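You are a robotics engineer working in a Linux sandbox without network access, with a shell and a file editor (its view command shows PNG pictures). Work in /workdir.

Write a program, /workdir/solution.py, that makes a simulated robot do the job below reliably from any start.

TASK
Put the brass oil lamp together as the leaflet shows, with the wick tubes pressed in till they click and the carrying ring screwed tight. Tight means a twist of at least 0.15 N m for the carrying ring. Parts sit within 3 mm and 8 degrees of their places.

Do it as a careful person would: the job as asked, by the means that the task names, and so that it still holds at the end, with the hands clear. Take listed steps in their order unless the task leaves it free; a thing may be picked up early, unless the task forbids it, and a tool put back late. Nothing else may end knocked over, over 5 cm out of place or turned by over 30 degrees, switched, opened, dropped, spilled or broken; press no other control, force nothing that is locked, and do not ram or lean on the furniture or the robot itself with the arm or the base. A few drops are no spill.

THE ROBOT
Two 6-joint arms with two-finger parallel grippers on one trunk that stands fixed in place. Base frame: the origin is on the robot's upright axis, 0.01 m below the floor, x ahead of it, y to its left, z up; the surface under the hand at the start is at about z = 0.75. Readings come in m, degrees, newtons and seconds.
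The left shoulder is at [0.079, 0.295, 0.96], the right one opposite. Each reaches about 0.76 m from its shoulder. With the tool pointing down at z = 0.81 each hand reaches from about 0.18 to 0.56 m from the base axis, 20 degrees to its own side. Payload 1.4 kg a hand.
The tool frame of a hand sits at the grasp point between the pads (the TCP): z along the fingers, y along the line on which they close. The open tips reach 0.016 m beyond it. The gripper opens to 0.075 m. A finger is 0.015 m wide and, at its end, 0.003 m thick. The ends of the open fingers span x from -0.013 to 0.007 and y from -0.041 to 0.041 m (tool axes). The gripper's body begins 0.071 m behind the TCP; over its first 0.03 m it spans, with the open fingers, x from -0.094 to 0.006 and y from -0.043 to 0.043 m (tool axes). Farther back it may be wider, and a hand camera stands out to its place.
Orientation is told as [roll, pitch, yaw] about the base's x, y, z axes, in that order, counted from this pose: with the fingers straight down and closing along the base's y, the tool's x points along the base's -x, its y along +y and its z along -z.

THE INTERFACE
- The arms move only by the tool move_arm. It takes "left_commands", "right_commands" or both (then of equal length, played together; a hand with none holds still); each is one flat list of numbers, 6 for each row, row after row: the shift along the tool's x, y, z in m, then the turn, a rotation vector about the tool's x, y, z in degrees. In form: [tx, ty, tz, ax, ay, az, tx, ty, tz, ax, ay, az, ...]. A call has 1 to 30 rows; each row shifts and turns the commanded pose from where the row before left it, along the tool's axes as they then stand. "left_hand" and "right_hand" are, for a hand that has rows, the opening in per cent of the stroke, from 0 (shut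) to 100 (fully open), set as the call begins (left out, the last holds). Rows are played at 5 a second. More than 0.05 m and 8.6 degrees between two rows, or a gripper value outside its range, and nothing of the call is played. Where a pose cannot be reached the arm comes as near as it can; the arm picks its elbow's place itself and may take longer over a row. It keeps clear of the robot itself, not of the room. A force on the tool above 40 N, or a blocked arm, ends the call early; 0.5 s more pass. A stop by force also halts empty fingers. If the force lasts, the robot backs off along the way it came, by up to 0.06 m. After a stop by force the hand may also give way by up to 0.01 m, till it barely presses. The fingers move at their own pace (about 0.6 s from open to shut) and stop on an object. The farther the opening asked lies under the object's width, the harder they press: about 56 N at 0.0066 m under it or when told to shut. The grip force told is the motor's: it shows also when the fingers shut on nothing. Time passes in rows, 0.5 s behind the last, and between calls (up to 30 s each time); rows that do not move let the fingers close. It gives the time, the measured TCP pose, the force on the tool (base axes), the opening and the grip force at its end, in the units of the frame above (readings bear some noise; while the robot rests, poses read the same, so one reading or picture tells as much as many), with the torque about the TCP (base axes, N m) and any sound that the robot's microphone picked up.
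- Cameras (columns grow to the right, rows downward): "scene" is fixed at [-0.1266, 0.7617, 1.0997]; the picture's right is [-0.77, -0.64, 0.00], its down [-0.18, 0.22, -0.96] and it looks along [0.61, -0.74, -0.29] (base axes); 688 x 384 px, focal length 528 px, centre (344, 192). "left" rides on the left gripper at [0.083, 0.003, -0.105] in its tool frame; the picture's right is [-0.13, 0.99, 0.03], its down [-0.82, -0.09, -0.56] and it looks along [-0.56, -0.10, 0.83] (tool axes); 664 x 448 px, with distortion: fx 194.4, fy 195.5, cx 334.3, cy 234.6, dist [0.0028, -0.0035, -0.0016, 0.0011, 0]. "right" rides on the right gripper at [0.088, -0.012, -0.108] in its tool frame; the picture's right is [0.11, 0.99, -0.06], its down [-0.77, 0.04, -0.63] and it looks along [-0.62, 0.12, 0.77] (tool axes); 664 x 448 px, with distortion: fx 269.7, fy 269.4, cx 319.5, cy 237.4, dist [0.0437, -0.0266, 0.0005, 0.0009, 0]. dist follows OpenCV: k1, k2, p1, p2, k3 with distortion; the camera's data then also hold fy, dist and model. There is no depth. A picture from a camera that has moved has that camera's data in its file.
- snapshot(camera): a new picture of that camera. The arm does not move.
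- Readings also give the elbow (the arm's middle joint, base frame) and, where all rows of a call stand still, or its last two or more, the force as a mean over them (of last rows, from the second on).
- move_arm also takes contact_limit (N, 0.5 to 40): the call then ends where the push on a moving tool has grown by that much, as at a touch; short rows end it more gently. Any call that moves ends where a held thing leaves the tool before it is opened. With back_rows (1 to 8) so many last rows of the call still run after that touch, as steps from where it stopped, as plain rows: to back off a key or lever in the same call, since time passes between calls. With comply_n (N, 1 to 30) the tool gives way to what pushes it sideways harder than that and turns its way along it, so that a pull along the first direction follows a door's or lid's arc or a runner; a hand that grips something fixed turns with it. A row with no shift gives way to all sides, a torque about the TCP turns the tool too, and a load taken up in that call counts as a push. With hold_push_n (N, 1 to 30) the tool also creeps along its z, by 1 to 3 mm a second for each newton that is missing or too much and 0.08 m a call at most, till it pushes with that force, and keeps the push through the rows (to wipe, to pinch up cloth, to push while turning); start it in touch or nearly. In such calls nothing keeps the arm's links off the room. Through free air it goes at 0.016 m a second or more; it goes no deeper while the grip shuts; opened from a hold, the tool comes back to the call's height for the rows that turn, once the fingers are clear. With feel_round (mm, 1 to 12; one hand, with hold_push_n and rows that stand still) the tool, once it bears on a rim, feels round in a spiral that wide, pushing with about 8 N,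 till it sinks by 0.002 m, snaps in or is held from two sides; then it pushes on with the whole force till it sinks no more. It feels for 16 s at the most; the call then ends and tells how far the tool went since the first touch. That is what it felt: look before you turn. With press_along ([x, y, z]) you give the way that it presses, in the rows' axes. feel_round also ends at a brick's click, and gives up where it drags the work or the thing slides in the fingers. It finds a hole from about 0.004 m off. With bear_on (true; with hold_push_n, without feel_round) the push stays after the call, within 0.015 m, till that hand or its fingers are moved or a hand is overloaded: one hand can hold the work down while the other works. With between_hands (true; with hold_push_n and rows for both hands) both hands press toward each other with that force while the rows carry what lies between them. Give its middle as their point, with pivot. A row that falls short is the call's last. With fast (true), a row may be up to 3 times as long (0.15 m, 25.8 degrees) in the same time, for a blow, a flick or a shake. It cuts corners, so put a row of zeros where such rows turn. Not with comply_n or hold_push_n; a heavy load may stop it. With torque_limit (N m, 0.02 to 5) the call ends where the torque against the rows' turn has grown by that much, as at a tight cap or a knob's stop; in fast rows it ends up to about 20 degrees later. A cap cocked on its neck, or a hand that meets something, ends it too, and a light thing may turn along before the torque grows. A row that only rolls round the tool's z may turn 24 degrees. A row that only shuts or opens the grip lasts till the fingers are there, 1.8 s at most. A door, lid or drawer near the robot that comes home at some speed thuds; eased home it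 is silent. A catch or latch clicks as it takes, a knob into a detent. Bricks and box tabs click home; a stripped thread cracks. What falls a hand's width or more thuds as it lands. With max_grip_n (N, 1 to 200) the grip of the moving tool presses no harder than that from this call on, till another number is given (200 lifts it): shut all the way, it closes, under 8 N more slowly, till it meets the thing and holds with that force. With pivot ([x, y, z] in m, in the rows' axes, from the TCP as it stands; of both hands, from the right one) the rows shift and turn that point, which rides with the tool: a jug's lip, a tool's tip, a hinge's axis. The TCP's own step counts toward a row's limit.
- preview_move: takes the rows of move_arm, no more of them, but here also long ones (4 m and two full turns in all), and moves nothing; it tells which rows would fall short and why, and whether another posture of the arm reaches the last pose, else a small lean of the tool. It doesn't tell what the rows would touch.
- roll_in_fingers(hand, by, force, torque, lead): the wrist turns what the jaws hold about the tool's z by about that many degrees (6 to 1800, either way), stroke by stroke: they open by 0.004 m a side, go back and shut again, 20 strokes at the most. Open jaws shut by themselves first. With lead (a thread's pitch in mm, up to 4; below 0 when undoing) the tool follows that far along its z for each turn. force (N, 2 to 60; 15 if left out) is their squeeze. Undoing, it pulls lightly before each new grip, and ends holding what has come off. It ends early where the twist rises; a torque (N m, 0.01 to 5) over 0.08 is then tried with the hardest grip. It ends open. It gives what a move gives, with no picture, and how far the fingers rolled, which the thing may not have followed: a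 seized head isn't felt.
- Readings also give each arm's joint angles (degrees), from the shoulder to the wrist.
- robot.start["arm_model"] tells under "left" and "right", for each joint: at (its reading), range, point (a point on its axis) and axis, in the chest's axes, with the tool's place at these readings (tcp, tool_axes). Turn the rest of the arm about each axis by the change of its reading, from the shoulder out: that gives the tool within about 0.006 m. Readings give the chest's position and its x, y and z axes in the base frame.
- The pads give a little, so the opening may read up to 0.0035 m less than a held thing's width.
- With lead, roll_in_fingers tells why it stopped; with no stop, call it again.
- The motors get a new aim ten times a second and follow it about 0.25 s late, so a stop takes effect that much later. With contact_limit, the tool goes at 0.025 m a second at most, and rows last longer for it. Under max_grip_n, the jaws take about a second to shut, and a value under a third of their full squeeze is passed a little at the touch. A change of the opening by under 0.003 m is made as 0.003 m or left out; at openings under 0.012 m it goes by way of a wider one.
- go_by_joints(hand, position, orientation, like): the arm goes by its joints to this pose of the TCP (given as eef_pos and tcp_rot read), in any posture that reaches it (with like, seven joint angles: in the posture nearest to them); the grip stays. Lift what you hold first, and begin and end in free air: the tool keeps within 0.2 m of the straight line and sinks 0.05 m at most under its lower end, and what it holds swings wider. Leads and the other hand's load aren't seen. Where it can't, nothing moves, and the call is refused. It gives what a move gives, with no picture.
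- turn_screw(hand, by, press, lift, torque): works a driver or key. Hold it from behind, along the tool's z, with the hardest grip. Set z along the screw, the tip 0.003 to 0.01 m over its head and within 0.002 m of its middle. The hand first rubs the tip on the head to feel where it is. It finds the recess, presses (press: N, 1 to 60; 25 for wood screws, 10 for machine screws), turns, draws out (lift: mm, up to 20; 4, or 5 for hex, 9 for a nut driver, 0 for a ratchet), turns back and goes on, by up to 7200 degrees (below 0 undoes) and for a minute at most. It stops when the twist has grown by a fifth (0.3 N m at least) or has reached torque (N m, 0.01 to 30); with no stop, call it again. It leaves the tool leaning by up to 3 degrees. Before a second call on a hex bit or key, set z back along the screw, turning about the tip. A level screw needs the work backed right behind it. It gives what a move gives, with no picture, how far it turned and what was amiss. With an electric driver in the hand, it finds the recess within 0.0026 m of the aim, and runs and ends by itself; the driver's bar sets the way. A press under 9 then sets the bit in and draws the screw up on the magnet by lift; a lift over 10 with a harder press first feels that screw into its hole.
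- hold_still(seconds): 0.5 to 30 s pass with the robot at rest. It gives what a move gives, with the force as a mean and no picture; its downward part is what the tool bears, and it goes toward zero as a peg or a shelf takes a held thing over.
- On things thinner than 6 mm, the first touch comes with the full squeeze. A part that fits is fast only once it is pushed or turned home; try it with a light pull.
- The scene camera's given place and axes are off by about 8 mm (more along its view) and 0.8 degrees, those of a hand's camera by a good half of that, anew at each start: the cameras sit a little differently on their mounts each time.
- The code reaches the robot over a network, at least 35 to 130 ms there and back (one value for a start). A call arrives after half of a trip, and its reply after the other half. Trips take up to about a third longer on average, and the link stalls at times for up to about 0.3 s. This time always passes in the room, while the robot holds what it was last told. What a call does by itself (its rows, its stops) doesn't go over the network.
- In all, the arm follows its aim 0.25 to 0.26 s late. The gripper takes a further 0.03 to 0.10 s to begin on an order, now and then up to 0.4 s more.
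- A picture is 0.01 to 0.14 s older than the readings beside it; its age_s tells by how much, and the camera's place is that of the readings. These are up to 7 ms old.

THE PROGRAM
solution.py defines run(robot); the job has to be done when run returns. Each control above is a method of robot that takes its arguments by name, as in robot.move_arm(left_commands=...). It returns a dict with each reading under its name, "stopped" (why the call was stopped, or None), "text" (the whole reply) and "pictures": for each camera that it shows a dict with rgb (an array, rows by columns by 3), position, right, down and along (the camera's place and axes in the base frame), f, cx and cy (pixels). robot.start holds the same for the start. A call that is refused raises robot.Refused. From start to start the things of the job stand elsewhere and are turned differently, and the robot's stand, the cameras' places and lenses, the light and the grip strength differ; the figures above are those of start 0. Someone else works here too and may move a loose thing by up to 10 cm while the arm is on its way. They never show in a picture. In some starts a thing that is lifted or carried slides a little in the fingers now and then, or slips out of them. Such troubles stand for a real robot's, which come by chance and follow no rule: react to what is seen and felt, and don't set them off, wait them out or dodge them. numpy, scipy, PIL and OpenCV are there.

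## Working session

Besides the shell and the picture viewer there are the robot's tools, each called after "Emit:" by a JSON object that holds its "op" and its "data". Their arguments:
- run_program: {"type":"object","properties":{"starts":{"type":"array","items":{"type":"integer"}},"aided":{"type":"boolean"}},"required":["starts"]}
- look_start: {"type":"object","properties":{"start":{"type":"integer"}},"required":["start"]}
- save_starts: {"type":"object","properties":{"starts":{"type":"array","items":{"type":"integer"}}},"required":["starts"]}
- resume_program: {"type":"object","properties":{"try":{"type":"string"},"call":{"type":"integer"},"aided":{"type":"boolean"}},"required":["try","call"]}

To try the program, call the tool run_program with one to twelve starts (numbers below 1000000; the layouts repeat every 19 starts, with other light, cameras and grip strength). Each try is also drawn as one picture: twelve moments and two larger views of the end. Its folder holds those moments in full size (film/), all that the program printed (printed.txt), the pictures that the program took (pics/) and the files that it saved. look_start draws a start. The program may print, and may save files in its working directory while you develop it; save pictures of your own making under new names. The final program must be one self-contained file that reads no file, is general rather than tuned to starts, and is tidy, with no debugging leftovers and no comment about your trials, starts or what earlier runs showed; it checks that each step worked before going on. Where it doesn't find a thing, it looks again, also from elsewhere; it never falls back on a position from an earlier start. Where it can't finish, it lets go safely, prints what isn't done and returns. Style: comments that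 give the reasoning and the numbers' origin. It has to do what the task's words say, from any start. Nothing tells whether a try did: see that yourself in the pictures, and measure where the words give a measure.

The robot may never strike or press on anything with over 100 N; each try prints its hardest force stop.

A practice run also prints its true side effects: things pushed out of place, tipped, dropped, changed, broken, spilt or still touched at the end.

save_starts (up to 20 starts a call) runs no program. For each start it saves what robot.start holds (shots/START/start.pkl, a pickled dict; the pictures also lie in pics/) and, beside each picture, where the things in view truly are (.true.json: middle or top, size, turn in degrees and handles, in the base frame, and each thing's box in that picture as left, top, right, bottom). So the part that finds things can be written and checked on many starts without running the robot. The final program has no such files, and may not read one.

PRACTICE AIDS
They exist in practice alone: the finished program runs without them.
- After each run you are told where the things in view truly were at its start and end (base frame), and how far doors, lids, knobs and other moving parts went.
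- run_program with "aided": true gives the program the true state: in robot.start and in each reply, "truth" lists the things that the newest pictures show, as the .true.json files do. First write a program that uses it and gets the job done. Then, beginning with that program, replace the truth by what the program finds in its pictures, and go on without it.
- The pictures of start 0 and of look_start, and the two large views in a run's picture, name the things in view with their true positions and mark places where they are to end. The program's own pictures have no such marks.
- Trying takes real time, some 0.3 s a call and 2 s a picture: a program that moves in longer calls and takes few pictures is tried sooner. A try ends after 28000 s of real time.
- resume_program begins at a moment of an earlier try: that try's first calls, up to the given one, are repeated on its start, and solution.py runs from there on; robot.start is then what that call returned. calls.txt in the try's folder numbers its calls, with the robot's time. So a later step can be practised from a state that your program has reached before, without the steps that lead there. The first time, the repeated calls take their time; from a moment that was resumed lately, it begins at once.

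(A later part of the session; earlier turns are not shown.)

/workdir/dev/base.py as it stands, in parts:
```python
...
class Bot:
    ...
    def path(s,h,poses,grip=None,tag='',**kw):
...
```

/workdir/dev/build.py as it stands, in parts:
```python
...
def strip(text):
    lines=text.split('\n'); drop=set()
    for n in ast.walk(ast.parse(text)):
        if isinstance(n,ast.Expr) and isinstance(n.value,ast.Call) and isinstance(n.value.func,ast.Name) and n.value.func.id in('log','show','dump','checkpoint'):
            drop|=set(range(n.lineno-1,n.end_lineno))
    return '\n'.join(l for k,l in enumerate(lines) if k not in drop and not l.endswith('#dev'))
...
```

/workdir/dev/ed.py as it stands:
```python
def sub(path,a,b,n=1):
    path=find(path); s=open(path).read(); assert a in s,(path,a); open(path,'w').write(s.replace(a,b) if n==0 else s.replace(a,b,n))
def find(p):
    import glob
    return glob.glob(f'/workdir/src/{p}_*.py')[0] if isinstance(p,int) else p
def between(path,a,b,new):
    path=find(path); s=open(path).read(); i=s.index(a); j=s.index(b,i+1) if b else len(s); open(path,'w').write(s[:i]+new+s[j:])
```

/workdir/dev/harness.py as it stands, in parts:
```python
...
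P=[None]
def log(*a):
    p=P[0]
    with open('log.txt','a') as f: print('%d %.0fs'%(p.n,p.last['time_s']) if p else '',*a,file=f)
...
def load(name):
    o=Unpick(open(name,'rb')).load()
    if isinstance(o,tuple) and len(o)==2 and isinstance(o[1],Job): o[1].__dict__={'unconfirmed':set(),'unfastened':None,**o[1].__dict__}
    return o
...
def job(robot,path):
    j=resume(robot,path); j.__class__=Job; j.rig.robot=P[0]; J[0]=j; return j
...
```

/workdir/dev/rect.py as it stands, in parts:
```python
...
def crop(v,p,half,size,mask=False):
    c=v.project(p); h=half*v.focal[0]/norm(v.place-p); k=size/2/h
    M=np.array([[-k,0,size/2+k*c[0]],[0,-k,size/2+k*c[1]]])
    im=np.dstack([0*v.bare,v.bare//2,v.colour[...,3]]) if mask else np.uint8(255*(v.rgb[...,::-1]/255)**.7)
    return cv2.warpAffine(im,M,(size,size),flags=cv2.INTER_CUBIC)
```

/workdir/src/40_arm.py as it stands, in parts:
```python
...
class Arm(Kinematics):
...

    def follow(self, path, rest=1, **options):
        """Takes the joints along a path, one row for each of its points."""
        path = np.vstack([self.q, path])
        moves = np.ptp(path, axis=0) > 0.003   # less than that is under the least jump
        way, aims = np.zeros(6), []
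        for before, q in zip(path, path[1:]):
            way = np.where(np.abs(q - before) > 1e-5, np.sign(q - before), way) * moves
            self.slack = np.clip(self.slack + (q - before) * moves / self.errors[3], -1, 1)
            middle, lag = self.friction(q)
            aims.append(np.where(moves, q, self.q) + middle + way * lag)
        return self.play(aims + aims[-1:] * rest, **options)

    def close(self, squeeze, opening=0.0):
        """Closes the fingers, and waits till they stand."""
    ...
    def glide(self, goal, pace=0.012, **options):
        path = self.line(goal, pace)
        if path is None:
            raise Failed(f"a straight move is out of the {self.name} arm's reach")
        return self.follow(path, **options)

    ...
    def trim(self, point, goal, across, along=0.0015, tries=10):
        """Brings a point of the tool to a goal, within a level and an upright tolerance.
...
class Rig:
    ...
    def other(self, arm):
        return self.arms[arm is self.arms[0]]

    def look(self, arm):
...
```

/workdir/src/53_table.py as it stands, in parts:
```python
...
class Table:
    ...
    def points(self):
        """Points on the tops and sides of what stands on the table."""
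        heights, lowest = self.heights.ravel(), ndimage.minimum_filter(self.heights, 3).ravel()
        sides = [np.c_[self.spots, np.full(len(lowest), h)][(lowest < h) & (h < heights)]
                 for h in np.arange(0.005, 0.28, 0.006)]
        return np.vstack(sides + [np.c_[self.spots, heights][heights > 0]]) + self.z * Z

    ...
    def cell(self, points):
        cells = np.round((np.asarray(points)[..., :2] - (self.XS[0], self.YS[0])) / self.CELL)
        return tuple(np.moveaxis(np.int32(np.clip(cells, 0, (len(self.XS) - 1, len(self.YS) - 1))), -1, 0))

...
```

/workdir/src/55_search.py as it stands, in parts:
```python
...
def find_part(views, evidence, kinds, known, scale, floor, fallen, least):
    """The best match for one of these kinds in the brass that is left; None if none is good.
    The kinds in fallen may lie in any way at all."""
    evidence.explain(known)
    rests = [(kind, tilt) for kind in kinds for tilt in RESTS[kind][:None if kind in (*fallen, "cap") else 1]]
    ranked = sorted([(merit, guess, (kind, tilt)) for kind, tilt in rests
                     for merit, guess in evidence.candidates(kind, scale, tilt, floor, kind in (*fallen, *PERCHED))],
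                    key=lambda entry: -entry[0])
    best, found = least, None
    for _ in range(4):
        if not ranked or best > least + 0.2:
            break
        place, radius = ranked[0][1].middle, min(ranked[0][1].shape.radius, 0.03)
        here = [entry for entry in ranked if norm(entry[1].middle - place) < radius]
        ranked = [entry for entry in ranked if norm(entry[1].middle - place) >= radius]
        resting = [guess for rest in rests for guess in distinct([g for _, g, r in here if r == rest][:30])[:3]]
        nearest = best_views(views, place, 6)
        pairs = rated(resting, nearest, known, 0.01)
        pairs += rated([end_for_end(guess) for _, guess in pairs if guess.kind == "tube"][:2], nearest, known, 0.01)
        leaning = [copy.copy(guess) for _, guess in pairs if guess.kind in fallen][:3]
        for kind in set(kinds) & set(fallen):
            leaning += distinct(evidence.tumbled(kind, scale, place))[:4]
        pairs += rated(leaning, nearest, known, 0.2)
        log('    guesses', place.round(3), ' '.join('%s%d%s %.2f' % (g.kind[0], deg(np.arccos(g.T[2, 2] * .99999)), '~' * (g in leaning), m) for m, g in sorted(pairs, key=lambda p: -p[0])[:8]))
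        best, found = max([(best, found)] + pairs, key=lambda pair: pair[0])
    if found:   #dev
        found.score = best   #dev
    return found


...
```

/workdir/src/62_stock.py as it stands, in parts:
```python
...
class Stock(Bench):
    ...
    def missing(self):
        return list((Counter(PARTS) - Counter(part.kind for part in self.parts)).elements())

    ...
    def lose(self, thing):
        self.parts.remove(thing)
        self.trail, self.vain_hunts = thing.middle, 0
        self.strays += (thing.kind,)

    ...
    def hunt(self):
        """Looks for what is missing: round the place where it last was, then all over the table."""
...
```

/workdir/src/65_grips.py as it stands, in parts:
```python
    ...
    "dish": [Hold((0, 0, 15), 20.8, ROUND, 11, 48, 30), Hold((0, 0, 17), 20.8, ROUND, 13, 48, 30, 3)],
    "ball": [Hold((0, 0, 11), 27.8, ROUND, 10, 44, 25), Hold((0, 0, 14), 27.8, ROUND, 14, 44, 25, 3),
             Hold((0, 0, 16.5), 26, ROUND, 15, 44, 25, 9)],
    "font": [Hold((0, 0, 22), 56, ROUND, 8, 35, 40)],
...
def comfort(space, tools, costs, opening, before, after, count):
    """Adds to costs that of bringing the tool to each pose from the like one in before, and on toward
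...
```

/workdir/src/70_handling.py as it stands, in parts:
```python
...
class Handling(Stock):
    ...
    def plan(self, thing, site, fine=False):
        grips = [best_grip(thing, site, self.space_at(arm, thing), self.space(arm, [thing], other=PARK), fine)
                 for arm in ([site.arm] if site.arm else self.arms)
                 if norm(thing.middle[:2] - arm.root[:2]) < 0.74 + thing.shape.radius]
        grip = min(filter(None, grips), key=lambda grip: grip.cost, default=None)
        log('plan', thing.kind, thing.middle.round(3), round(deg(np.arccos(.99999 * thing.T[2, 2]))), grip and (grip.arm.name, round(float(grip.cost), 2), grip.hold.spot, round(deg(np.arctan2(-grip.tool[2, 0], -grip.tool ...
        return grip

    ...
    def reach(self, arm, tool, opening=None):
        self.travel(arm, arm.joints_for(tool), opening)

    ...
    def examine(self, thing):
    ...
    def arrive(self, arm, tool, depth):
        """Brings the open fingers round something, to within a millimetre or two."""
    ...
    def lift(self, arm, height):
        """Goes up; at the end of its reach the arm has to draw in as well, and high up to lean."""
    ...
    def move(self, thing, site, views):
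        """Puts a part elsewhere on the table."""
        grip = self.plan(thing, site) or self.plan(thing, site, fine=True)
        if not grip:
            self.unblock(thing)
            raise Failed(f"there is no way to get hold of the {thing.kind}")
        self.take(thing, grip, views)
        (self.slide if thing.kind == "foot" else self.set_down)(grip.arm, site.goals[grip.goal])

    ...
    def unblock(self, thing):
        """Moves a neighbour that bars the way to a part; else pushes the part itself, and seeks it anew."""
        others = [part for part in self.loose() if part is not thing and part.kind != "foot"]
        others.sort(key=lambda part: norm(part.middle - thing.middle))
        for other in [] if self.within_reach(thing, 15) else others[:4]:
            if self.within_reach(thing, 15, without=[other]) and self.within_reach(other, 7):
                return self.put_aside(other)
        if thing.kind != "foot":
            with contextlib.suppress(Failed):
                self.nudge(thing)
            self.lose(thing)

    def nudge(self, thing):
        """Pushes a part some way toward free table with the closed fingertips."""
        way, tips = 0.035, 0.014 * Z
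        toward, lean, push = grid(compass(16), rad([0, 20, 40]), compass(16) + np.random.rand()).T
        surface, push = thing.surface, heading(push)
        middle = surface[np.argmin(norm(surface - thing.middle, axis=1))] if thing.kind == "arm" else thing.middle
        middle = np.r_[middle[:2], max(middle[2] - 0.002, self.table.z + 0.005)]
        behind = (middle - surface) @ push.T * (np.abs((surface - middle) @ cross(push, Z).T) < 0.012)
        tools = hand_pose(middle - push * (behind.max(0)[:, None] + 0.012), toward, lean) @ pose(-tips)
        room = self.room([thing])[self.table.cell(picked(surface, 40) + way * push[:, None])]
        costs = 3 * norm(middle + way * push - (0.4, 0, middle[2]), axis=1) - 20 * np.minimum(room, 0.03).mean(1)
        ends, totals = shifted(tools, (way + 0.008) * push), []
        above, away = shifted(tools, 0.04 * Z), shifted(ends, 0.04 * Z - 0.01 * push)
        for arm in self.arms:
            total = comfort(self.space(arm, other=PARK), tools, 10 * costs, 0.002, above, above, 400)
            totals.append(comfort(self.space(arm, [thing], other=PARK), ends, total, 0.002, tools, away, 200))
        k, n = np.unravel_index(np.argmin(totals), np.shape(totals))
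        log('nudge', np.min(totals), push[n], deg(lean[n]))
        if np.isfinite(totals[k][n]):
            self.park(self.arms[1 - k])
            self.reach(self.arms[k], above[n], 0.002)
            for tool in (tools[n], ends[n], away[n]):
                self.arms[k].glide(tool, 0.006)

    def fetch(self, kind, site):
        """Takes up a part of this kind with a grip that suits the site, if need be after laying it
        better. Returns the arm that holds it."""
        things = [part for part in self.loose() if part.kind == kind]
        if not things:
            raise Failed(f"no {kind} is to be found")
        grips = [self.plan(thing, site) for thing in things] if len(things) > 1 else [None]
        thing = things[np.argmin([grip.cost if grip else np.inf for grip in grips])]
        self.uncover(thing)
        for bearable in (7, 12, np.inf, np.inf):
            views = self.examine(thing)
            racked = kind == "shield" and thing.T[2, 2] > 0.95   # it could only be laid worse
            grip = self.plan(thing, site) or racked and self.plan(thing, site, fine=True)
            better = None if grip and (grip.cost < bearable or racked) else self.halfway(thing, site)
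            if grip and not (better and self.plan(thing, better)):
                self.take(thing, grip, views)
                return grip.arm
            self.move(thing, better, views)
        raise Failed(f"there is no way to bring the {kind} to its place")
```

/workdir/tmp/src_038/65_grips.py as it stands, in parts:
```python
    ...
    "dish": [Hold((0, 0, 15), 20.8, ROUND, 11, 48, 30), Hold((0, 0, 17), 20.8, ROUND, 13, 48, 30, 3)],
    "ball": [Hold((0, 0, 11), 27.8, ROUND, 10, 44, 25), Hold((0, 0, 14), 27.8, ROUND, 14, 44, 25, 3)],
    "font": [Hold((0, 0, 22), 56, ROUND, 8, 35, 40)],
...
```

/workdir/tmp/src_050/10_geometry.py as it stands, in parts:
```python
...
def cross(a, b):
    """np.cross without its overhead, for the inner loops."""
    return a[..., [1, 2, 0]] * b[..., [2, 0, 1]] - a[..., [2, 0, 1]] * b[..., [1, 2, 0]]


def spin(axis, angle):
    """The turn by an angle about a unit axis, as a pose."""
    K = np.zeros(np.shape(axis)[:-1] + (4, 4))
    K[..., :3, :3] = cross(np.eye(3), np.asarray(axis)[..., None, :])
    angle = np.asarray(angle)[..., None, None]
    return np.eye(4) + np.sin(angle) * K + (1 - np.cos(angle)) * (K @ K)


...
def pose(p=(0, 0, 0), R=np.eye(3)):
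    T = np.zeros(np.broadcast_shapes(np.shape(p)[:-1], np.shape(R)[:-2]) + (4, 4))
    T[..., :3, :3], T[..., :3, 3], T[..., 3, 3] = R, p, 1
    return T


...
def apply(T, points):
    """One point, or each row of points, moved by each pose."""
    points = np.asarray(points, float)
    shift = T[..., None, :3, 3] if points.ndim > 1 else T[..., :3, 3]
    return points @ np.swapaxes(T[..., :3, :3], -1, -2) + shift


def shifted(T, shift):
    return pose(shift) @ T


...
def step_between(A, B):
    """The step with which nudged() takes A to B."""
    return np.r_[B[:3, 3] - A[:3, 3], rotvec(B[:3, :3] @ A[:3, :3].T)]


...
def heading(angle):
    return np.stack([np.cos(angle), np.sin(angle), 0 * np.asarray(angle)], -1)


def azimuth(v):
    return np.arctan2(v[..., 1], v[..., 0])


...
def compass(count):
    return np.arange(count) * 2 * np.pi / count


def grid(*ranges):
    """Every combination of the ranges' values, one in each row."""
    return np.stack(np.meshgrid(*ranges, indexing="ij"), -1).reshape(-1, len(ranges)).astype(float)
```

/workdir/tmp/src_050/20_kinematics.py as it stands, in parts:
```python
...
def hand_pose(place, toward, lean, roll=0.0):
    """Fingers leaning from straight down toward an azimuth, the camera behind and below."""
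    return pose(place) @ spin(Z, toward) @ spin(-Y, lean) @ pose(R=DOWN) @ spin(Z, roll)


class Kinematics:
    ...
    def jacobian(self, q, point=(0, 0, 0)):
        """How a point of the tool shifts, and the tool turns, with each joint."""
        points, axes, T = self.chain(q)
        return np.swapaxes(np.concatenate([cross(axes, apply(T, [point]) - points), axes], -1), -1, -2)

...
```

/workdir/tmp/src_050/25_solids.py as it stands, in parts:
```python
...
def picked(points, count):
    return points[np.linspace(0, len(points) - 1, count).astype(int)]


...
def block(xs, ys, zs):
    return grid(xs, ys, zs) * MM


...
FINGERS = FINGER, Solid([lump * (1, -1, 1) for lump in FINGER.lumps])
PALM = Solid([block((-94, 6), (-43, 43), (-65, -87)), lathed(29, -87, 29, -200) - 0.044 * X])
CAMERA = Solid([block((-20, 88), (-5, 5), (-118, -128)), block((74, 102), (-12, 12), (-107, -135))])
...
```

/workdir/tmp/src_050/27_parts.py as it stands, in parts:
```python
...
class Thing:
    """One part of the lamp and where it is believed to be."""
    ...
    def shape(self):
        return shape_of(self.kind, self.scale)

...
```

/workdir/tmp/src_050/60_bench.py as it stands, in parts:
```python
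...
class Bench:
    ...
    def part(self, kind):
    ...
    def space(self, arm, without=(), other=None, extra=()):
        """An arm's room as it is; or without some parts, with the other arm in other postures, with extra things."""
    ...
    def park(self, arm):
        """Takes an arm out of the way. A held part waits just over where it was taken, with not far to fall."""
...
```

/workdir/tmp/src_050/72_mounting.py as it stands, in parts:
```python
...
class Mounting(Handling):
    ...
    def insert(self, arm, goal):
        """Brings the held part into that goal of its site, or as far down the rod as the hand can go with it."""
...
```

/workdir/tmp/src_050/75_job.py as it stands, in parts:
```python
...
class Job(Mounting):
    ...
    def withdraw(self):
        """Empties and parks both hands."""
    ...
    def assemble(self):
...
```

```bash
cd /workdir/dev; PYTHONPATH=. python - <<'E'
from ed import *
between(70,'    def nudge(self','    def fetch(','''    def nudge(self, thing):
        """Pushes a part from behind."""
        toward, lean, push = grid(compass(16), rad([0, 20, 40]), compass(16) + np.random.rand()).T
        surface, push = thing.surface, heading(push)
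        middle = surface[np.argmin(norm(surface - thing.middle, axis=1))] if thing.kind == "arm" else thing.middle
        middle = np.r_[middle[:2], max(middle[2] - 0.002, self.table.z + 0.005)]
        behind = (middle - surface) @ push.T * (np.abs((surface - middle) @ cross(push, Z).T) < 0.012)
        tools = hand_pose(middle - push * (behind.max(0)[:, None] + 0.012), toward, lean) @ pose(-0.014 * Z)
        return self.shove(thing, tools, push, 0, 0)

    def drag(self, thing):
        """Draws a part in by the friction on its top, which the hand reaches some 30 mm farther out than
        its sides. Borne on a little behind its middle, it neither turns nor tips."""
        surface, towards = thing.surface, [azimuth(thing.middle - arm.root) for arm in self.arms]
        tops = picked(surface[surface[:, 2] > surface[:, 2].max() - MM], 16)
        top, toward, lean, roll, aside = grid(range(len(tops)), towards, rad([20, 40, 50, 60, 65, 70]), rad([0, -90, 90]),
                                              rad([-50, -25, 0, 25, 50])).T
        tops, push = tops[np.int32(top)], -heading(toward + aside)
        tools = hand_pose(tops, toward, lean, roll) @ pose(-0.016 * Z)
        tools[:, 2, 3] += tops[:, 2] + 0.003 - apply(tools, TIPS)[..., 2].min(1)
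        return self.shove(thing, tools, push, norm((tops + 0.005 * push - thing.middle)[:, :2], axis=1) / 0.002, 5)

    def shove(self, thing, tools, pushes, costs, press):
        """Moves a part toward free table with the closed fingertips, from the best of these poses along
        its push, bearing down with press (N). Tells whether any of them could be reached."""
        steps = 0.045 * pushes
        room = self.room([thing])[self.table.cell(picked(thing.surface, 40) + 0.8 * steps[:, None])]
        costs += 30 * norm((thing.middle + steps)[:, :2] - (0.4, 0), axis=1) - 200 * np.minimum(room, 0.03).mean(1)
        above, ends, away = shifted(tools, 0.04 * Z), shifted(tools, steps), shifted(tools, 0.8 * steps + 0.04 * Z)
        totals = [comfort(self.space(arm, [thing], other=PARK), ends,
                          comfort(self.space(arm, other=PARK), tools, costs, 0.002, above, above, 400),
                          0.002, tools, away, 200) for arm in self.arms]
        k, n = np.unravel_index(np.argmin(totals), np.shape(totals))
        log('shove', press, np.min(totals), pushes[n], tools[n][:3, 1:3].T, ((apply(tools[n], .016 * Z) - thing.middle) / MM).round())
        if np.isinf(totals[k][n]):
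            return False
        arm = self.arms[k]
        self.park(self.rig.other(arm))
        self.reach(arm, above[n], 0.002)
        arm.glide(tools[n], 0.006)
        if press:
            arm.trim(0.016 * Z, apply(tools[n], 0.016 * Z), 1.5 * MM, 1.5 * MM, 4)
            arm.glide(shifted(arm.tool, -0.007 * Z), 0.004)
        lead = -press * arm.jacobian(arm.q, 0.016 * Z)[2] / arm.STIFFNESS
        log('  on top', (step_between(tools[n], arm.tool) / MM).round(), arm.force)
        arm.glide(shifted(arm.tool, steps[n]), 0.005, lead=lead)
        log('  shoved', (step_between(ends[n], arm.tool) / MM).round(), arm.force)
        arm.glide(away[n], 0.006)
        return True

''')
sub(70,'''                self.nudge(thing)
''','''                if not self.nudge(thing):
                    self.drag(thing)
''')
sub(25,'''PALM = Solid''','''TIPS = block((-5, 6), (-4, 4), [16])   # the corners of the ends of the closed fingers
PALM = Solid''')
sub(40,'''    def follow(self, path, rest=1, **options):
        """Takes the joints along a path, one row for each of its points."""''','''    def follow(self, path, rest=1, lead=0, **options):
        """Takes the joints along a path, one row for each of its points. A lead makes them press meanwhile."""''')
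sub(40,"+ middle + way * lag)\n        return self.play","+ middle + way * lag + lead)\n        return self.play")
E
grep -n -A8 "def hand_pose\|^def grid\|^def picked" ../src/*.py | cut -d- -f3- | cut -c1-150; grep checkpoint ../runs/051_start91/log.txt | cut -c1-40
cat > ../solution.py <<'E'
import sys; sys.path.insert(0,'/workdir/dev')
from rect import *
@guarded
def run(robot):
    j=job(robot,'051_start91/ck_stock.pkl'); ball=j.part('ball')
    j.examine(ball); log(ball.middle); print(j.drag(ball))
    j.lose(ball); j.hunt(); j.withdraw()
E
```

```text
../src/10_geometry.py:121:def grid(*ranges):
    """Every combination of the ranges' values, one in each row."""
    return np.stack(np.meshgrid(*ranges, indexing="ij"), -1).reshape(-1, len(ranges)).astype(float)

../src/20_kinematics.py:22:def hand_pose(place, toward, lean, roll=0.0):
    """Fingers leaning from straight down toward an azimuth, the camera behind and below."""
    return pose(place) @ spin(Z, toward) @ spin(-Y, lean) @ pose(R=DOWN) @ spin(Z, roll)


class Kinematics:
    """One arm's geometry, as read and as it truly is. Lengths are those of its arm_model."""

    UPPER, FORE, CRANK, WRIST, TOOL, ASIDE = 0.264, 0.245, 0.06, 0.074, 0.1663, 0.044

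../src/25_solids.py:77:def picked(points, count):
    return points[np.linspace(0, len(points) - 1, count).astype(int)]


def lathed(*profile):
    """A lump turned about z from pairs of radius and height (mm)."""
    radii, heights = np.reshape(profile, (-1, 2)).T
    circle = heading(compass(4 * int(3 + np.sqrt(radii.max()))))
    return (radii[:, None, None] * circle + heights[:, None, None] * Z).reshape(-1, 3) * MM
68 104s checkpoint cal rss 202 143 cpu 7
156 275s checkpoint stock rss 463 117 cp
180 324s checkpoint setback1 rss 463 132
252 473s checkpoint setback2 rss 463 128
275 526s checkpoint setback3 rss 463 128
316 613s checkpoint setback4 rss 463 125
354 698s checkpoint setback5 rss 463 126
392 782s checkpoint setback6 rss 463 126
430 866s checkpoint setback7 rss 463 126
```

```bash
cd /workdir/dev; cat > t_drag.py <<'E'
import sys; sys.path.insert(0,'/workdir/dev')
from rect import *
P[0]=None; sol.log=print; np.set_printoptions(precision=2,suppress=True,linewidth=200)
class Stop(Exception): pass
def park(s,a): raise Stop
Job.park=park
def t(j,th):
    t0=time.time()
    try: print(j.drag(th))
    except Stop: pass
    print(round(time.time()-t0,1),'s')
n,j=load('/workdir/runs/051_start91/ck_stock.pkl'); b=j.part('ball'); t(j,b)
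b.T=shifted(b.T,(.019,.01,0)); t(j,b)
n,j=load('/workdir/runs/051_start90/ck_setback3.pkl'); f=Thing('font',pose((.702,.027,j.table.z+.0371*j.scale))@spin(X,np.pi),j.scale); j.parts.append(f); t(j,f)
E
python t_drag.py
```

```text
shove 5 6.921439648567689 [-0.8 -0.6 -0. ] [[ 0.49  0.1   0.87]
 [ 0.85  0.18 -0.5 ]] [ 5.  4. 17.]
1.2 s
shove 5 7.367604378934851 [-0.98 -0.21 -0.  ] [[ 0.49  0.11  0.87]
 [ 0.85  0.18 -0.5 ]] [ 2.  1. 17.]
1.3 s
shove 5 4.225738180120651 [-1.   -0.03 -0.  ] [[ 0.46 -0.2   0.87]
 [ 0.8  -0.34 -0.5 ]] [ 9. -0. 25.]
1.7 s
```

Emit:
{"op": "resume_program", "data": {"try": "051_start91", "call": 156}}

```text
start 91: the program ran to its end; ended at 374 s after 51 calls; force stops 0; side effects: none; picture: runs/052_start91/film.png
truly, at the start (base frame, m): lamp foot middle [0.482, -0.102, 0.846], turned -34.0 degrees; brass baluster middle [0.345, -0.095, 0.769], turned 105.0 degrees; drip dish middle [0.574, 0.06, 0.757], turned -88.0 degrees; ribbed ball middle [0.764, -0.156, 0.758], turned -77.0 degrees; four-spout oil font middle [0.609, -0.173, 0.765], turned 80.0 degrees; font lid middle [0.301, -0.184, 0.758], turned -142.0 degrees; snuffer cap middle [0.642, 0.145, 0.76], turned 55.0 degrees; snuffer cap middle [0.47, 0.357, 0.76], turned 170.0 degrees; snuffer cap middle [0.585, 0.259, 0.76], turned -150.0 degrees; snuffer cap middle [0.341, 0.151, 0.76], turned 168.0 degrees; shade arm middle [0.333, -0.274, 0.768], turned 162.0 degrees; brass shield middle [0.357, -0.423, 0.788], turned 150.0 degrees; brass shield middle [0.407, -0.452, 0.788], turned 62.0 degrees; wick tube middle [0.484, 0.085, 0.755], turned -12.0 degrees; wick tube middle [0.529, 0.227, 0.755], turned 53.0 degrees; wick tube middle [0.521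, 0.166, 0.755], turned -13.0 degrees
truly, at the end (base frame, m): lamp foot middle [0.482, -0.102, 0.846], turned -34.0 degrees; brass baluster middle [0.345, -0.095, 0.769], turned 105.0 degrees; drip dish middle [0.574, 0.06, 0.757], turned -88.0 degrees; ribbed ball middle [0.728, -0.171, 0.758], turned -73.0 degrees; four-spout oil font middle [0.609, -0.173, 0.765], turned 80.0 degrees; font lid middle [0.301, -0.184, 0.758], turned -142.0 degrees; snuffer cap middle [0.642, 0.145, 0.76], turned 55.0 degrees; snuffer cap middle [0.47, 0.357, 0.76], turned 170.0 degrees; snuffer cap middle [0.585, 0.259, 0.76], turned -150.0 degrees; snuffer cap middle [0.341, 0.151, 0.76], turned 168.0 degrees; shade arm middle [0.333, -0.274, 0.768], turned 162.0 degrees; brass shield middle [0.357, -0.423, 0.788], turned 150.0 degrees; brass shield middle [0.407, -0.452, 0.788], turned 62.0 degrees; wick tube middle [0.484, 0.085, 0.755], turned -12.0 degrees; wick tube middle [0.529, 0.227, 0.755], turned 53.0 degrees; wick tube middle [0.521, 0.166, 0.755], turned -13.0 degrees
True
```

```bash
cd /workdir; grep -v "densest\|guesses" runs/052_start91/log.txt | cut -c1-200
```

```text
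165 293s refit ball [ 0.4 -0.1  0. ] [0.59 0.52]
165 293s [ 0.762  -0.1526  0.7568]
165 293s shove 5 6.929307944099607 [-0.8001 -0.5998 -0.    ] [[ 0.4893  0.1027  0.866 ]
 [ 0.8476  0.1779 -0.5   ]] [ 5.  4. 17.]
173 310s   on top [  0.   1.  -3. -15.   2. -14.] [-5.2 -0.1  1.9]
174 313s   shoved [ -4.   7.  -7. -11.  12.  -3.] [4.9 2.3 1.8]
175 316s hunt ['ball'] [ 0.762  -0.1526]
205 366s found ball [ 0.726 -0.168  0.757] 0.58 z -0.2
```

```bash
cd /workdir; python - <<'E'
import glob,re,collections,numpy as np
S=collections.defaultdict(list)
for f in sorted(glob.glob('runs/0[345]*/log.txt')):
    if int(f[5:8])<39: continue
    last=None;state=None
    for l in open(f):
        m=re.search(r"plan (\w+) \[(.*?)\] (\d+) \('(\w+)', ([\d.]+), (\(.*?\)), (-?\d+)",l)
        if m:
            p=np.array(m[2].split(),float); d=np.hypot(p[0]-.059,p[1]-(.295 if m[4]=='left' else -.295))
            last=(m[1],'up' if int(m[3])<20 else 'lying',m[6],d,float(m[5]),f[5:-8]); state='p'
        elif last and ' arrived' in l: state='a'
        elif last and ' closed ' in l: state='c'; t=int(l.split()[0])
        elif last and state in('a','c') and 'SETBACK' in l and 'staged' not in l and (state=='a' or int(l.split()[0])-t<3):
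            S[last[:3]].append((0,)+last[3:]+(l.split('SETBACK')[1].strip()[-75:][:32],)); last=None
        elif last and state=='c' and int(l.split()[0])-t>=3:
            S[last[:3]].append((1,)+last[3:]); last=None
for k,v in sorted(S.items()):
    print(k,len(v),'dmax %.3f'%max(x[1] for x in v),'fails',[('%.2f'%x[1],x[2],x[3][:3]+x[3][9:],x[4][-14:]) for x in v if not x[0]][:4])
E
```

```text
('arm', 'lying', '(0, 0, 40)') 11 dmax 0.610 fails [('0.32', 9.81, '04458', 'left the tool;'), ('0.55', 15.93, '04979', 'missed the arm'), ('0.55', 14.86, '04979', 'left the tool;')]
('arm', 'up', '(0, 0, 35)') 45 dmax 0.705 fails []
('ball', 'up', '(0, 0, 11)') 58 dmax 0.679 fails [('0.62', 0.63, '04142', 'left the tool;')]
('ball', 'up', '(0, 0, 14)') 1 dmax 0.679 fails []
('ball', 'up', '(0, 0, 16.5)') 3 dmax 0.723 fails [('0.72', 17.03, '05191', 'left the tool;'), ('0.72', 19.8, '05191', 'issed the ball')]
('baluster', 'lying', '(0, 0, 19)') 1 dmax 0.714 fails []
('baluster', 'lying', '(0, 0, 43)') 8 dmax 0.541 fails [('0.39', 8.22, '04988', 'd the baluster')]
('baluster', 'up', '(0, 0, 43)') 57 dmax 0.711 fails [('0.43', 0.66, '04142', 'left the tool;')]
('cap', 'lying', '(0, 0, 11)') 4 dmax 0.634 fails [('0.52', 21.43, '05088', 'missed the cap')]
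('cap', 'lying', '(0, 0, 9)') 53 dmax 0.628 fails [('0.40', 6.63, '04988', ' get to their '), ('0.55', 10.14, '04988', 'r the left arm'), ('0.40', 6.81, '05088', ' get to their '), ('0.49', 2.58, '05088', 'missed the cap')]
('cap', 'up', '(0, 0, 11)') 1 dmax 0.239 fails []
('cap', 'up', '(0, 0, 9)') 175 dmax 0.664 fails [('0.51', 0.36, '0399', 'left the tool;'), ('0.49', 1.34, '04459', 'left the tool;'), ('0.56', 0.37, '04981', 'left the tool;'), ('0.65', 1.41, '04982', 'left the tool;')]
('dish', 'up', '(0, 0, 15)') 62 dmax 0.641 fails [('0.52', 0.49, '05198', 'left the tool;')]
('font', 'lying', '(0, 0, 22)') 1 dmax 0.381 fails []
('font', 'up', '(0, 0, 22)') 80 dmax 0.591 fails []
('foot', 'up', '(0, 0, 105)') 50 dmax 0.692 fails []
('lid', 'lying', '(0, 0, 1.5)') 1 dmax 0.291 fails [('0.29', 20.71, '05198', ' get to their ')]
('lid', 'up', '(0, 0, 17)') 51 dmax 0.662 fails [('0.64', 0.57, '04463', 'left the tool;')]
('ring', 'lying', '(0, 0, 35)') 4 dmax 0.319 fails [('0.29', 25.43, '04982', 'issed the ring'), ('0.29', 24.52, '04982', ' get to their '), ('0.32', 19.11, '05193', 'issed the ring')]
('ring', 'lying', '(0, 0, 9)') 16 dmax 0.479 fails [('0.30', 23.1, '04982', 'issed the ring'), ('0.25', 11.93, '04983', 'left the tool;')]
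('ring', 'up', '(0, 0, 35)') 42 dmax 0.448 fails [('0.24', 1.61, '04464', 'left the tool;')]
('shield', 'lying', '(0, 0, 15)') 23 dmax 0.512 fails [('0.33', 6.29, '04458', 'be put in as i')]
('shield', 'lying', '(0, 0, 45)') 2 dmax 0.340 fails [('0.34', 9.02, '04982', ' get to their ')]
('shield', 'lying', '(0, 0, 50)') 4 dmax 0.429 fails []
('shield', 'up', '(0, 0, 45)') 1 dmax 0.351 fails []
('shield', 'up', '(0, 0, 50)') 68 dmax 0.562 fails []
('tube', 'lying', '(0, 0, 15.5)') 263 dmax 0.637 fails [('0.51', 3.8, '03910', 'left the tool;')]
('tube', 'lying', '(0, 0, 16)') 5 dmax 0.643 fails []
('tube', 'up', '(0, 0, 15.5)') 4 dmax 0.648 fails []
```

```bash
cd /workdir/dev; PYTHONPATH=. python - <<'E'
from ed import *
sub(65,''', Hold((0, 0, 14), 27.8, ROUND, 14, 44, 25, 3),
             Hold((0, 0, 16.5), 26, ROUND, 15, 44, 25, 9)],''',''', Hold((0, 0, 14), 27.8, ROUND, 14, 44, 25, 3)],''')
sub(70,'''        grip = self.plan(thing, site) or self.plan(thing, site, fine=True)
        if not grip:
''','''        far = all(norm((thing.middle - arm.root)[:2]) > 0.7 for arm in self.arms)   # a pinch at full stretch shoots it off
        grip = self.plan(thing, site) or not far and self.plan(thing, site, fine=True)
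        if not grip:
''')
sub(55,'''        log('    guesses\'''','''        if fallen:   # by then the table's height is known to 3 mm; a wrong way up may fit well if it sinks in
            pairs = [(merit - 40 * max(0, floor - 0.003 - guess.lowest), guess) for merit, guess in pairs]
        log('    guesses\'''')
sub(70,'''                if not self.nudge(thing):
                    self.drag(thing)
''','''                any(remedy(thing) for remedy in (self.overturn, self.nudge, self.drag))
''')
sub(70,'''    def nudge(self, thing):''','''    def overturn(self, dish):
        """Rights a dish that lies on its boss. One finger slides under its rim, which is 6 mm over the
        table. Pinched there, it is raised till it leans past upright, and is let go."""
        if dish.kind != "dish" or dish.T[2, 2] > -0.9:
            return False
        toward, lean, roll = grid(compass(48) + np.random.rand(), rad([58, 62, 66]), rad([-90, 90])).T
        ahead, opening = heading(toward), 0.024
        under = np.r_[dish.middle[:2], self.table.z + 0.0035] - 0.036 * ahead
        tools = hand_pose(under, toward, lean, roll)
        tools = tools @ pose(np.outer(np.sign(tools[:, 2, 1]), opening / 2 * Y) - 0.016 * Z)
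        before = shifted(tools, -0.025 * ahead)
        above = shifted(before, 0.03 * Z)
        raised = hand_pose(under + 0.03 * ahead + 0.085 * Z, toward, rad(15), roll) @ pose(-0.016 * Z)
        arm, n = self.begin_best([comfort(self.space(arm, [dish], other=PARK), tools, 0 * lean, opening, above, raised, 200)
                                  for arm in self.arms], above, opening)
        if arm:
            self.arrive(arm, before[n], 0.016)
            arm.glide(shifted(tools[n], -0.002 * Z), 0.005)
            log('  under', (step_between(tools[n], arm.tool) / MM).round(), arm.force)
            arm.close(40)
            log('  pinched', arm.opening)
            arm.glide(raised[n], 0.008)
            log('  raised', arm.opening)
            arm.follow([arm.q], 4, opening=0.05)
            self.lift(arm, 0.03)
        return bool(arm)

    def begin_best(self, totals, tools, opening):
        """Given each arm's costs of some moves, goes to the first pose of the cheapest. Returns its arm, if any, and its number."""
        k, n = np.unravel_index(np.argmin(totals), np.shape(totals))
        log('begin', k, np.min(totals), tools[n][:3, 2])
        if np.isinf(totals[k][n]):
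            return None, n
        self.park(self.arms[1 - k])
        self.reach(self.arms[k], tools[n], opening)
        return self.arms[k], n

    def nudge(self, thing):''')
between(70,'''        k, n = np.unravel_index(np.argmin(totals), np.shape(totals))
        log('shove\'''','    def fetch(','''        arm, n = self.begin_best(totals, above, 0.002)
        if arm:
            arm.glide(tools[n], 0.006)
            if press:
                arm.trim(0.016 * Z, apply(tools[n], 0.016 * Z), 1.5 * MM, 1.5 * MM, 4)
                arm.glide(shifted(arm.tool, -0.007 * Z), 0.004)
            arm.glide(shifted(arm.tool, steps[n]), 0.005, lead=-press * arm.jacobian(arm.q, 0.016 * Z)[2] / arm.STIFFNESS)
            log('  shoved', press, (step_between(ends[n], arm.tool) / MM).round(), arm.force)
            arm.glide(away[n], 0.006)
        return bool(arm)

''')
E
cat > t_over.py <<'E'
import sys; sys.path.insert(0,'/workdir/dev')
from rect import *
P[0]=None; sol.log=print; np.set_printoptions(precision=2,suppress=True,linewidth=200)
class Stop(Exception): pass
def park(s,a): raise Stop
Job.park=park
n,j=load('/workdir/runs/051_start97/ck_setback1.pkl'); print(n,j.missing())
for p in ((.551,.041),(.542,.016),(.35,0),(.33,-.12),(.3,.25),(.62,-.15)):
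    d=Thing('dish',pose((*p,j.table.z+.0195*j.scale))@spin(X,np.pi),j.scale); j.parts.append(d)
    try: print(j.overturn(d))
    except Stop: pass
    j.parts.remove(d)
E
python t_over.py;  grep checkpoint ../runs/051_start97/log.txt | cut -c1-40
```

```text
355 ['dish']
begin 1 0.37765373328647667 [ 0.59  0.61 -0.53]
begin 1 0.37034597591401563 [ 0.74  0.42 -0.53]
begin 1 0.6334508253042757 [ 0.13  0.84 -0.53]
begin 0 0.5342170756304965 [ 0.12 -0.84 -0.53]
begin 1 0.519841897574899 [-0.02  0.85 -0.53]
begin 1 0.37240010540618973 [ 0.81  0.26 -0.53]
68 105s checkpoint cal rss 201 142 cpu 7
149 255s checkpoint stock rss 465 116 cp
208 384s checkpoint 01 rss 465 117 cpu 5
303 498s checkpoint 02 rss 465 117 cpu 6
355 614s checkpoint setback1 rss 465 123
399 707s checkpoint setback2 rss 465 126
423 746s checkpoint setback3 rss 465 133
496 875s checkpoint setback4 rss 465 123
538 961s checkpoint setback5 rss 465 126
580 1076s checkpoint setback6 rss 465 12
623 1165s checkpoint setback7 rss 465 12
```

```bash
cd /workdir; cat > dev/upto.py <<'E'
import sys; sys.path.insert(0,'/workdir/dev')
from rect import *
@guarded
def run(robot):
    j=job(robot,'CK'); adv=Job.advance
    Job.advance=lambda s: len(s.lamp)<UPTO and adv(s)
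    j.withdraw(); j.assemble(); j.withdraw()
E
sed "s#CK#051_start97/ck_setback1.pkl#; s/UPTO/3/" dev/upto.py > solution.py
```

```text
(no output)
```

Emit:
{"op": "resume_program", "data": {"try": "051_start97", "call": 355}}

```text
start 97: the program ran to its end; ended at 1460 s after 352 calls; force stops 0; side effects: the hand isn't clear of lamp dish; picture: runs/053_start97/film.png
truly, at the start (base frame, m): lamp foot middle [0.612, 0.007, 0.829], turned -92.0 degrees; brass baluster middle [0.664, 0.429, 0.753], turned -7.0 degrees; drip dish middle [0.698, 0.244, 0.74], turned -26.0 degrees; ribbed ball middle [0.394, 0.339, 0.741], turned 165.0 degrees; four-spout oil font middle [0.483, -0.184, 0.749], turned 36.0 degrees; font lid middle [0.553, 0.103, 0.741], turned 72.0 degrees; snuffer cap middle [0.473, 0.085, 0.744], turned -15.0 degrees; snuffer cap middle [0.488, 0.043, 0.744], turned -164.0 degrees; snuffer cap middle [0.544, 0.194, 0.744], turned 123.0 degrees; snuffer cap middle [0.65, 0.346, 0.744], turned -86.0 degrees; shade arm middle [0.713, 0.031, 0.751], turned -84.0 degrees; brass shield middle [0.559, -0.351, 0.772], turned 175.0 degrees; brass shield middle [0.616, -0.356, 0.772], turned -100.0 degrees; wick tube middle [0.594, 0.216, 0.739], turned -99.0 degrees; wick tube middle [0.586, 0.272, 0.739], turned 179.0 degrees; wick tube middle [0.478, 0.16, 0.739], turned -99.0 degrees
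truly, at the end (base frame, m): 
setback: there is no way to get hold of the dish
setback: the cap is no longer where it was
setback: there is no way to get hold of the dish
setback: there is no way to get hold of the dish
setback: there is no way to get hold of the dish
setback: there is no way to get hold of the dish
setback: there is no way to get hold of the dish
```

```bash
cd /workdir; grep -v "densest\|seated" runs/053_start97/log.txt | cut -c1-170 | head -50
```

```text
369 635s hunt ['dish'] [ 0.4879 -0.0539]
384 658s     guesses [0.523 0.033 0.738] d179~ 0.53 d179~ 0.53 d173 0.41 d174 0.40 d173 0.34 d1 0.34 d2~ 0.29 d110~ -1.85
384 658s found dish [0.522 0.035 0.738] 0.53 z -1.4
384 658s UNCOVER cap dish
393 687s refit dish [-0.6 -0.4  1.5] [0.58 0.58]
393 687s plan dish [0.521 0.035 0.739] 179 None
393 687s plan dish [0.521 0.035 0.739] 179 None
393 687s begin 1 0.3702141850922512 [ 0.6349  0.5622 -0.5299]
401 735s   arrived [-0.3 -1.1 -0.5] [ -1.5 -27.2 -16.4]
402 737s   under [-1. -1. -2.  4.  1.  4.] [-2.2 -2.5  2.1]
404 740s   pinched 0.0
405 744s   raised 0.0
407 748s SETBACK there is no way to get hold of the dish 
407 748s checkpoint setback1 rss 261 114 cpu 105 18:21
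421 770s hunt ['dish'] [0.5211 0.0351]
432 787s doubted cap [0.4875 0.0417 0.7417]
435 793s doubted cap [0.4875 0.0417 0.7417]
438 797s doubted cap [0.4875 0.0417 0.7417]
438 797s     guesses [0.54  0.041 0.738] d179~ 0.55 d179~ 0.55 d176 0.48 d173 0.47 d173 0.43 d1 0.39 d1~ 0.32 d144~ -1.38
438 797s found dish [0.541 0.045 0.738] 0.55 z -0.9
441 802s doubted cap [0.4875 0.0417 0.7417]
444 808s refit cap [0.4 0.9 0.1] [-0.01  0.03]
444 808s SETBACK the cap is no longer where it was 
444 808s checkpoint setback2 rss 261 114 cpu 110 18:22
458 830s hunt ['cap'] [0.4879 0.0426]
487 874s     guesses [0.479 0.066 0.743] c0 0.46 c2~ 0.45 c2~ 0.45 c90 0.21 c89 0.19 c89 0.17 c87~ 0.17 c93~ 0.16
487 874s     guesses [0.476 0.066 0.758] c1~ 0.45 c2~ 0.44 c0 0.18 c90 0.10 c90 0.09 t89 0.07 t90 0.07 t90 0.06
487 874s     guesses [0.516 0.087 0.765] c2~ 0.45 c1~ 0.34 c88~ 0.24 c89 0.10 c90 0.09 t89 0.08 t89 0.07 c91~ 0.05
487 874s     guesses [0.488 0.076 0.765] c2~ 0.43 c3~ 0.41 c151~ 0.12 c94~ 0.10 c89 0.10 t90 0.08 t89 0.04 t90 0.01
487 874s found cap [0.478 0.066 0.742] 0.46 z -0.7
493 900s refit dish [-0.6  0.1  1. ] [0.62 0.56]
493 900s plan dish [0.54  0.045 0.739] 179 None
493 900s plan dish [0.54  0.045 0.739] 179 None
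493 900s begin 1 0.37135842403257563 [ 0.7299  0.4318 -0.5299]
503 950s   arrived [ 0.2 -1.1 -0.3] [ -1.6  27.1 -16.8]
504 952s   under [ 0. -4. -3.  2. -3. -3.] [-3.  -1.1  2.6]
506 955s   pinched 0.0
506 955s SETBACK there is no way to get hold of the dish 
506 955s checkpoint setback3 rss 263 115 cpu 221 18:25
522 981s hunt ['dish'] [0.5405 0.0449]
539 1008s     guesses [0.569 0.052 0.736] d177~ 0.60 d177~ 0.59 d174 0.58 d173 0.43 d1 0.42 d172 0.39 d2~ 0.36 d57~ -2.09
539 1008s found dish [0.568 0.055 0.738] 0.6 z -1.0
545 1032s refit dish [-0.8  0.1  0.7] [0.5  0.68]
545 1032s plan dish [0.567 0.055 0.739] 178 None
545 1032s plan dish [0.567 0.055 0.739] 178 None
545 1032s begin 0 0.37723112763723693 [ 0.7549 -0.3865 -0.5299]
553 1074s   arrived [-0.2 -0.1  1.8] [ -0.7 -28.8 -16.1]
554 1076s   under [-1.  3. -2.  1.  0.  2.] [-1.4  1.4  3.4]
556 1079s   pinched 0.0
557 1084s   raised 0.0
```

```bash
cd /workdir; cat > solution.py <<'E'
import sys; sys.path.insert(0,'/workdir/dev')
from rect import *
@guarded
def run(robot):
    j=job(robot,'051_start97/ck_setback1.pkl'); j.withdraw()
    d=Thing('dish',pose((.521,.035,j.table.z+.0195*j.scale))@spin(X,np.pi),j.scale); j.parts.append(d); log(j.scale)
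    ims=[]; glide,close=Arm.glide,Arm.close
    def snap(a):
        v=j.rig.look(a); ims.append(crop(v,apply(a.tool,.03*Z),.06,320))
        cv2.imwrite('seq.png',np.vstack([np.hstack((ims+[0*ims[0]]*4)[k:k+4]) for k in range(0,len(ims),4)]))
    def g(a,*x,**k): glide(a,*x,**k); snap(a)
    def c(a,*x,**k):
        a.follow([a.q],3,opening=.016); snap(a); a.follow([a.q],3,opening=.012); snap(a); close(a,*x,**k); snap(a)
    Arm.glide,Arm.close=g,c
    j.overturn(d)
E
```

```text
(no output)
```

Emit:
{"op": "resume_program", "data": {"try": "051_start97", "call": 355}}

```text
start 97: the program ran to its end; ended at 637 s after 15 calls; force stops 0; side effects: lamp dish is still touched; picture: runs/054_start97/film.png
truly, at the start (base frame, m): lamp foot middle [0.612, 0.007, 0.829], turned -92.0 degrees; brass baluster middle [0.664, 0.429, 0.753], turned -7.0 degrees; drip dish middle [0.698, 0.244, 0.74], turned -26.0 degrees; ribbed ball middle [0.394, 0.339, 0.741], turned 165.0 degrees; four-spout oil font middle [0.483, -0.184, 0.749], turned 36.0 degrees; font lid middle [0.553, 0.103, 0.741], turned 72.0 degrees; snuffer cap middle [0.473, 0.085, 0.744], turned -15.0 degrees; snuffer cap middle [0.488, 0.043, 0.744], turned -164.0 degrees; snuffer cap middle [0.544, 0.194, 0.744], turned 123.0 degrees; snuffer cap middle [0.65, 0.346, 0.744], turned -86.0 degrees; shade arm middle [0.713, 0.031, 0.751], turned -84.0 degrees; brass shield middle [0.559, -0.351, 0.772], turned 175.0 degrees; brass shield middle [0.616, -0.356, 0.772], turned -100.0 degrees; wick tube middle [0.594, 0.216, 0.739], turned -99.0 degrees; wick tube middle [0.586, 0.272, 0.739], turned 179.0 degrees; wick tube middle [0.478, 0.16, 0.739], turned -99.0 degrees
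truly, at the end (base frame, m): lamp foot middle [0.45, -0.249, 0.829], turned -103.0 degrees; drip dish middle [0.53, 0.04, 0.742], turned 2.0 degrees; ribbed ball middle [0.394, 0.339, 0.741], turned 165.0 degrees; four-spout oil font middle [0.477, -0.475, 0.749], turned 0.0 degrees; font lid middle [0.553, 0.104, 0.741], turned 73.0 degrees; snuffer cap middle [0.473, 0.085, 0.744], turned -15.0 degrees; snuffer cap middle [0.48, 0.068, 0.744], turned -159.0 degrees; snuffer cap middle [0.544, 0.194, 0.744], turned 123.0 degrees; snuffer cap middle [0.65, 0.346, 0.744], turned -86.0 degrees; shade arm middle [0.713, 0.031, 0.751], turned -84.0 degrees; brass shield middle [0.559, -0.351, 0.772], turned 175.0 degrees; brass shield middle [0.616, -0.356, 0.772], turned -100.0 degrees; wick tube middle [0.594, 0.216, 0.739], turned -99.0 degrees; wick tube middle [0.586, 0.272, 0.739], turned 179.0 degrees; wick tube middle [0.478, 0.16, 0.739], turned -99.0 degrees; wick tube middle [0.432, 0.179, 0.739], turned -65.0 degrees
```

View /workdir/runs/054_start97/seq.png

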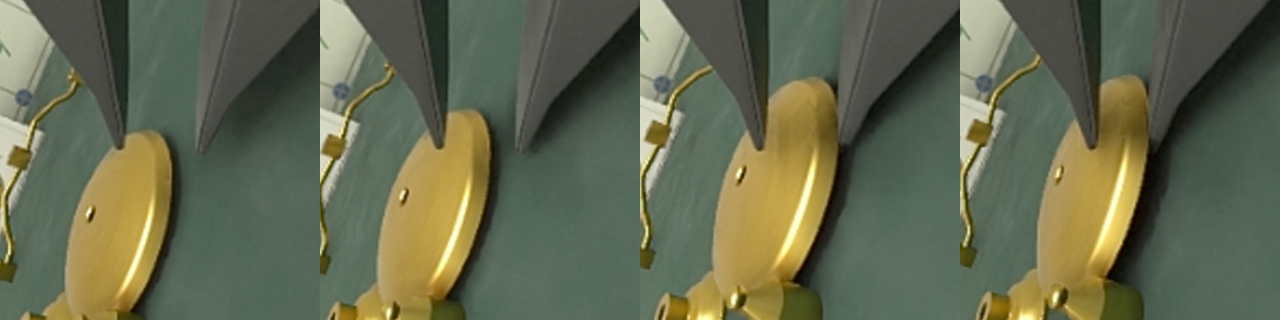

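```bash
cd /workdir/dev; tail -2 ../runs/054_start97/log.txt | cut -c1-200; PYTHONPATH=. python - <<'E'
from ed import *
between(70,'    def overturn(self','    def begin_best','''    def overturn(self, dish):
        """Rights a dish that lies on its boss: one finger slides under its rim, which is 6 mm over the
        table, and swings it over the far edge."""
        if dish.kind != "dish" or dish.T[2, 2] > -0.9:
            return False
        toward, lean, roll = grid(compass(48) + np.random.rand(), rad([58, 62, 66, 70]), rad([-90, 90])).T
        ahead, middle, opening = heading(toward), np.r_[dish.middle[:2], self.table.z + 0.004], 0.04
        tools = hand_pose(middle - 0.034 * ahead, toward, lean, roll)
        tools = tools @ pose(np.outer(np.sign(tools[:, 2, 1]), opening / 2 * Y) - 0.016 * Z)
        before = shifted(tools, -0.025 * ahead)
        above = shifted(before, 0.03 * Z)
        arc = [shifted(tools, 0.1 * (1 - np.cos(a)) * ahead + (0.085 * np.sin(a) - 0.002) * Z) for a in rad([0, 30, 60, 90, 110])]
        landing = middle + 0.1 * ahead
        costs = 30 * norm(landing[:, :2] - (0.4, 0), axis=1) - 100 * np.minimum(self.room([dish])[self.table.cell(landing)], 0.06)
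        arm, n = self.begin_best([comfort(self.space(arm, [dish], other=PARK), tools, costs - 10 * lean, opening, above, arc[2], 200)
                                  for arm in self.arms], above, opening)
        if arm:
            self.arrive(arm, before[n], 0.016)
            for tools in arc:
                arm.glide(tools[n], 0.006)
        return bool(arm)

''')
E
cd ..; sed -i 's/^    j.overturn(d)/    j.overturn(d); j.lose(d); j.withdraw(); j.hunt(); j.withdraw()/' solution.py
```

```text
370 637s CRASH Failed('the right arm was stopped: stopped in row 3 (right hand): the held thing left the tool; the commanded pose is now the measured one') ['harness.py:70', 'solution.py:15', '70_hand
370 637s checkpoint crash rss 188 109 cpu 2 18:38
```

Emit:
{"op": "resume_program", "data": {"try": "051_start97", "call": 355}}

```text
start 97: the program ran to its end; ended at 629 s after 9 calls; force stops 0; side effects: lamp snuffer3 is still touched; picture: runs/055_start97/film.png
truly, at the start (base frame, m): lamp foot middle [0.612, 0.007, 0.829], turned -92.0 degrees; brass baluster middle [0.664, 0.429, 0.753], turned -7.0 degrees; drip dish middle [0.698, 0.244, 0.74], turned -26.0 degrees; ribbed ball middle [0.394, 0.339, 0.741], turned 165.0 degrees; four-spout oil font middle [0.483, -0.184, 0.749], turned 36.0 degrees; font lid middle [0.553, 0.103, 0.741], turned 72.0 degrees; snuffer cap middle [0.473, 0.085, 0.744], turned -15.0 degrees; snuffer cap middle [0.488, 0.043, 0.744], turned -164.0 degrees; snuffer cap middle [0.544, 0.194, 0.744], turned 123.0 degrees; snuffer cap middle [0.65, 0.346, 0.744], turned -86.0 degrees; shade arm middle [0.713, 0.031, 0.751], turned -84.0 degrees; brass shield middle [0.559, -0.351, 0.772], turned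 175.0 degrees; brass shield middle [0.616, -0.356, 0.772], turned -100.0 degrees; wick tube middle [0.594, 0.216, 0.739], turned -99.0 degrees; wick tube middle [0.586, 0.272, 0.739], turned 179.0 degrees; wick tube middle [0.478, 0.16, 0.739], turned -99.0 degrees
truly, at the end (base frame, m): lamp foot middle [0.45, -0.249, 0.829], turned -103.0 degrees; brass baluster middle [0.45, -0.249, 0.779], turned -39.0 degrees; drip dish middle [0.523, 0.037, 0.74], turned 2.0 degrees; ribbed ball middle [0.394, 0.339, 0.741], turned 165.0 degrees; four-spout oil font middle [0.477, -0.475, 0.749], turned 0.0 degrees; font lid middle [0.553, 0.103, 0.741], turned 72.0 degrees; snuffer cap middle [0.473, 0.085, 0.744], turned -15.0 degrees; snuffer cap middle [0.48, 0.068, 0.744], turned -159.0 degrees; snuffer cap middle [0.552, 0.189, 0.746], turned 126.0 degrees; snuffer cap middle [0.65, 0.346, 0.744], turned -86.0 degrees; shade arm middle [0.713, 0.031, 0.751], turned -84.0 degrees; brass shield middle [0.559, -0.351, 0.772], turned 175.0 degrees; brass shield middle [0.616, -0.356, 0.772], turned -100.0 degrees; wick tube middle [0.594, 0.216, 0.739], turned -99.0 degrees; wick tube middle [0.586, 0.272, 0.739], turned 179.0 degrees; wick tube middle [0.478, 0.16, 0.739], turned -99.0 degrees
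```

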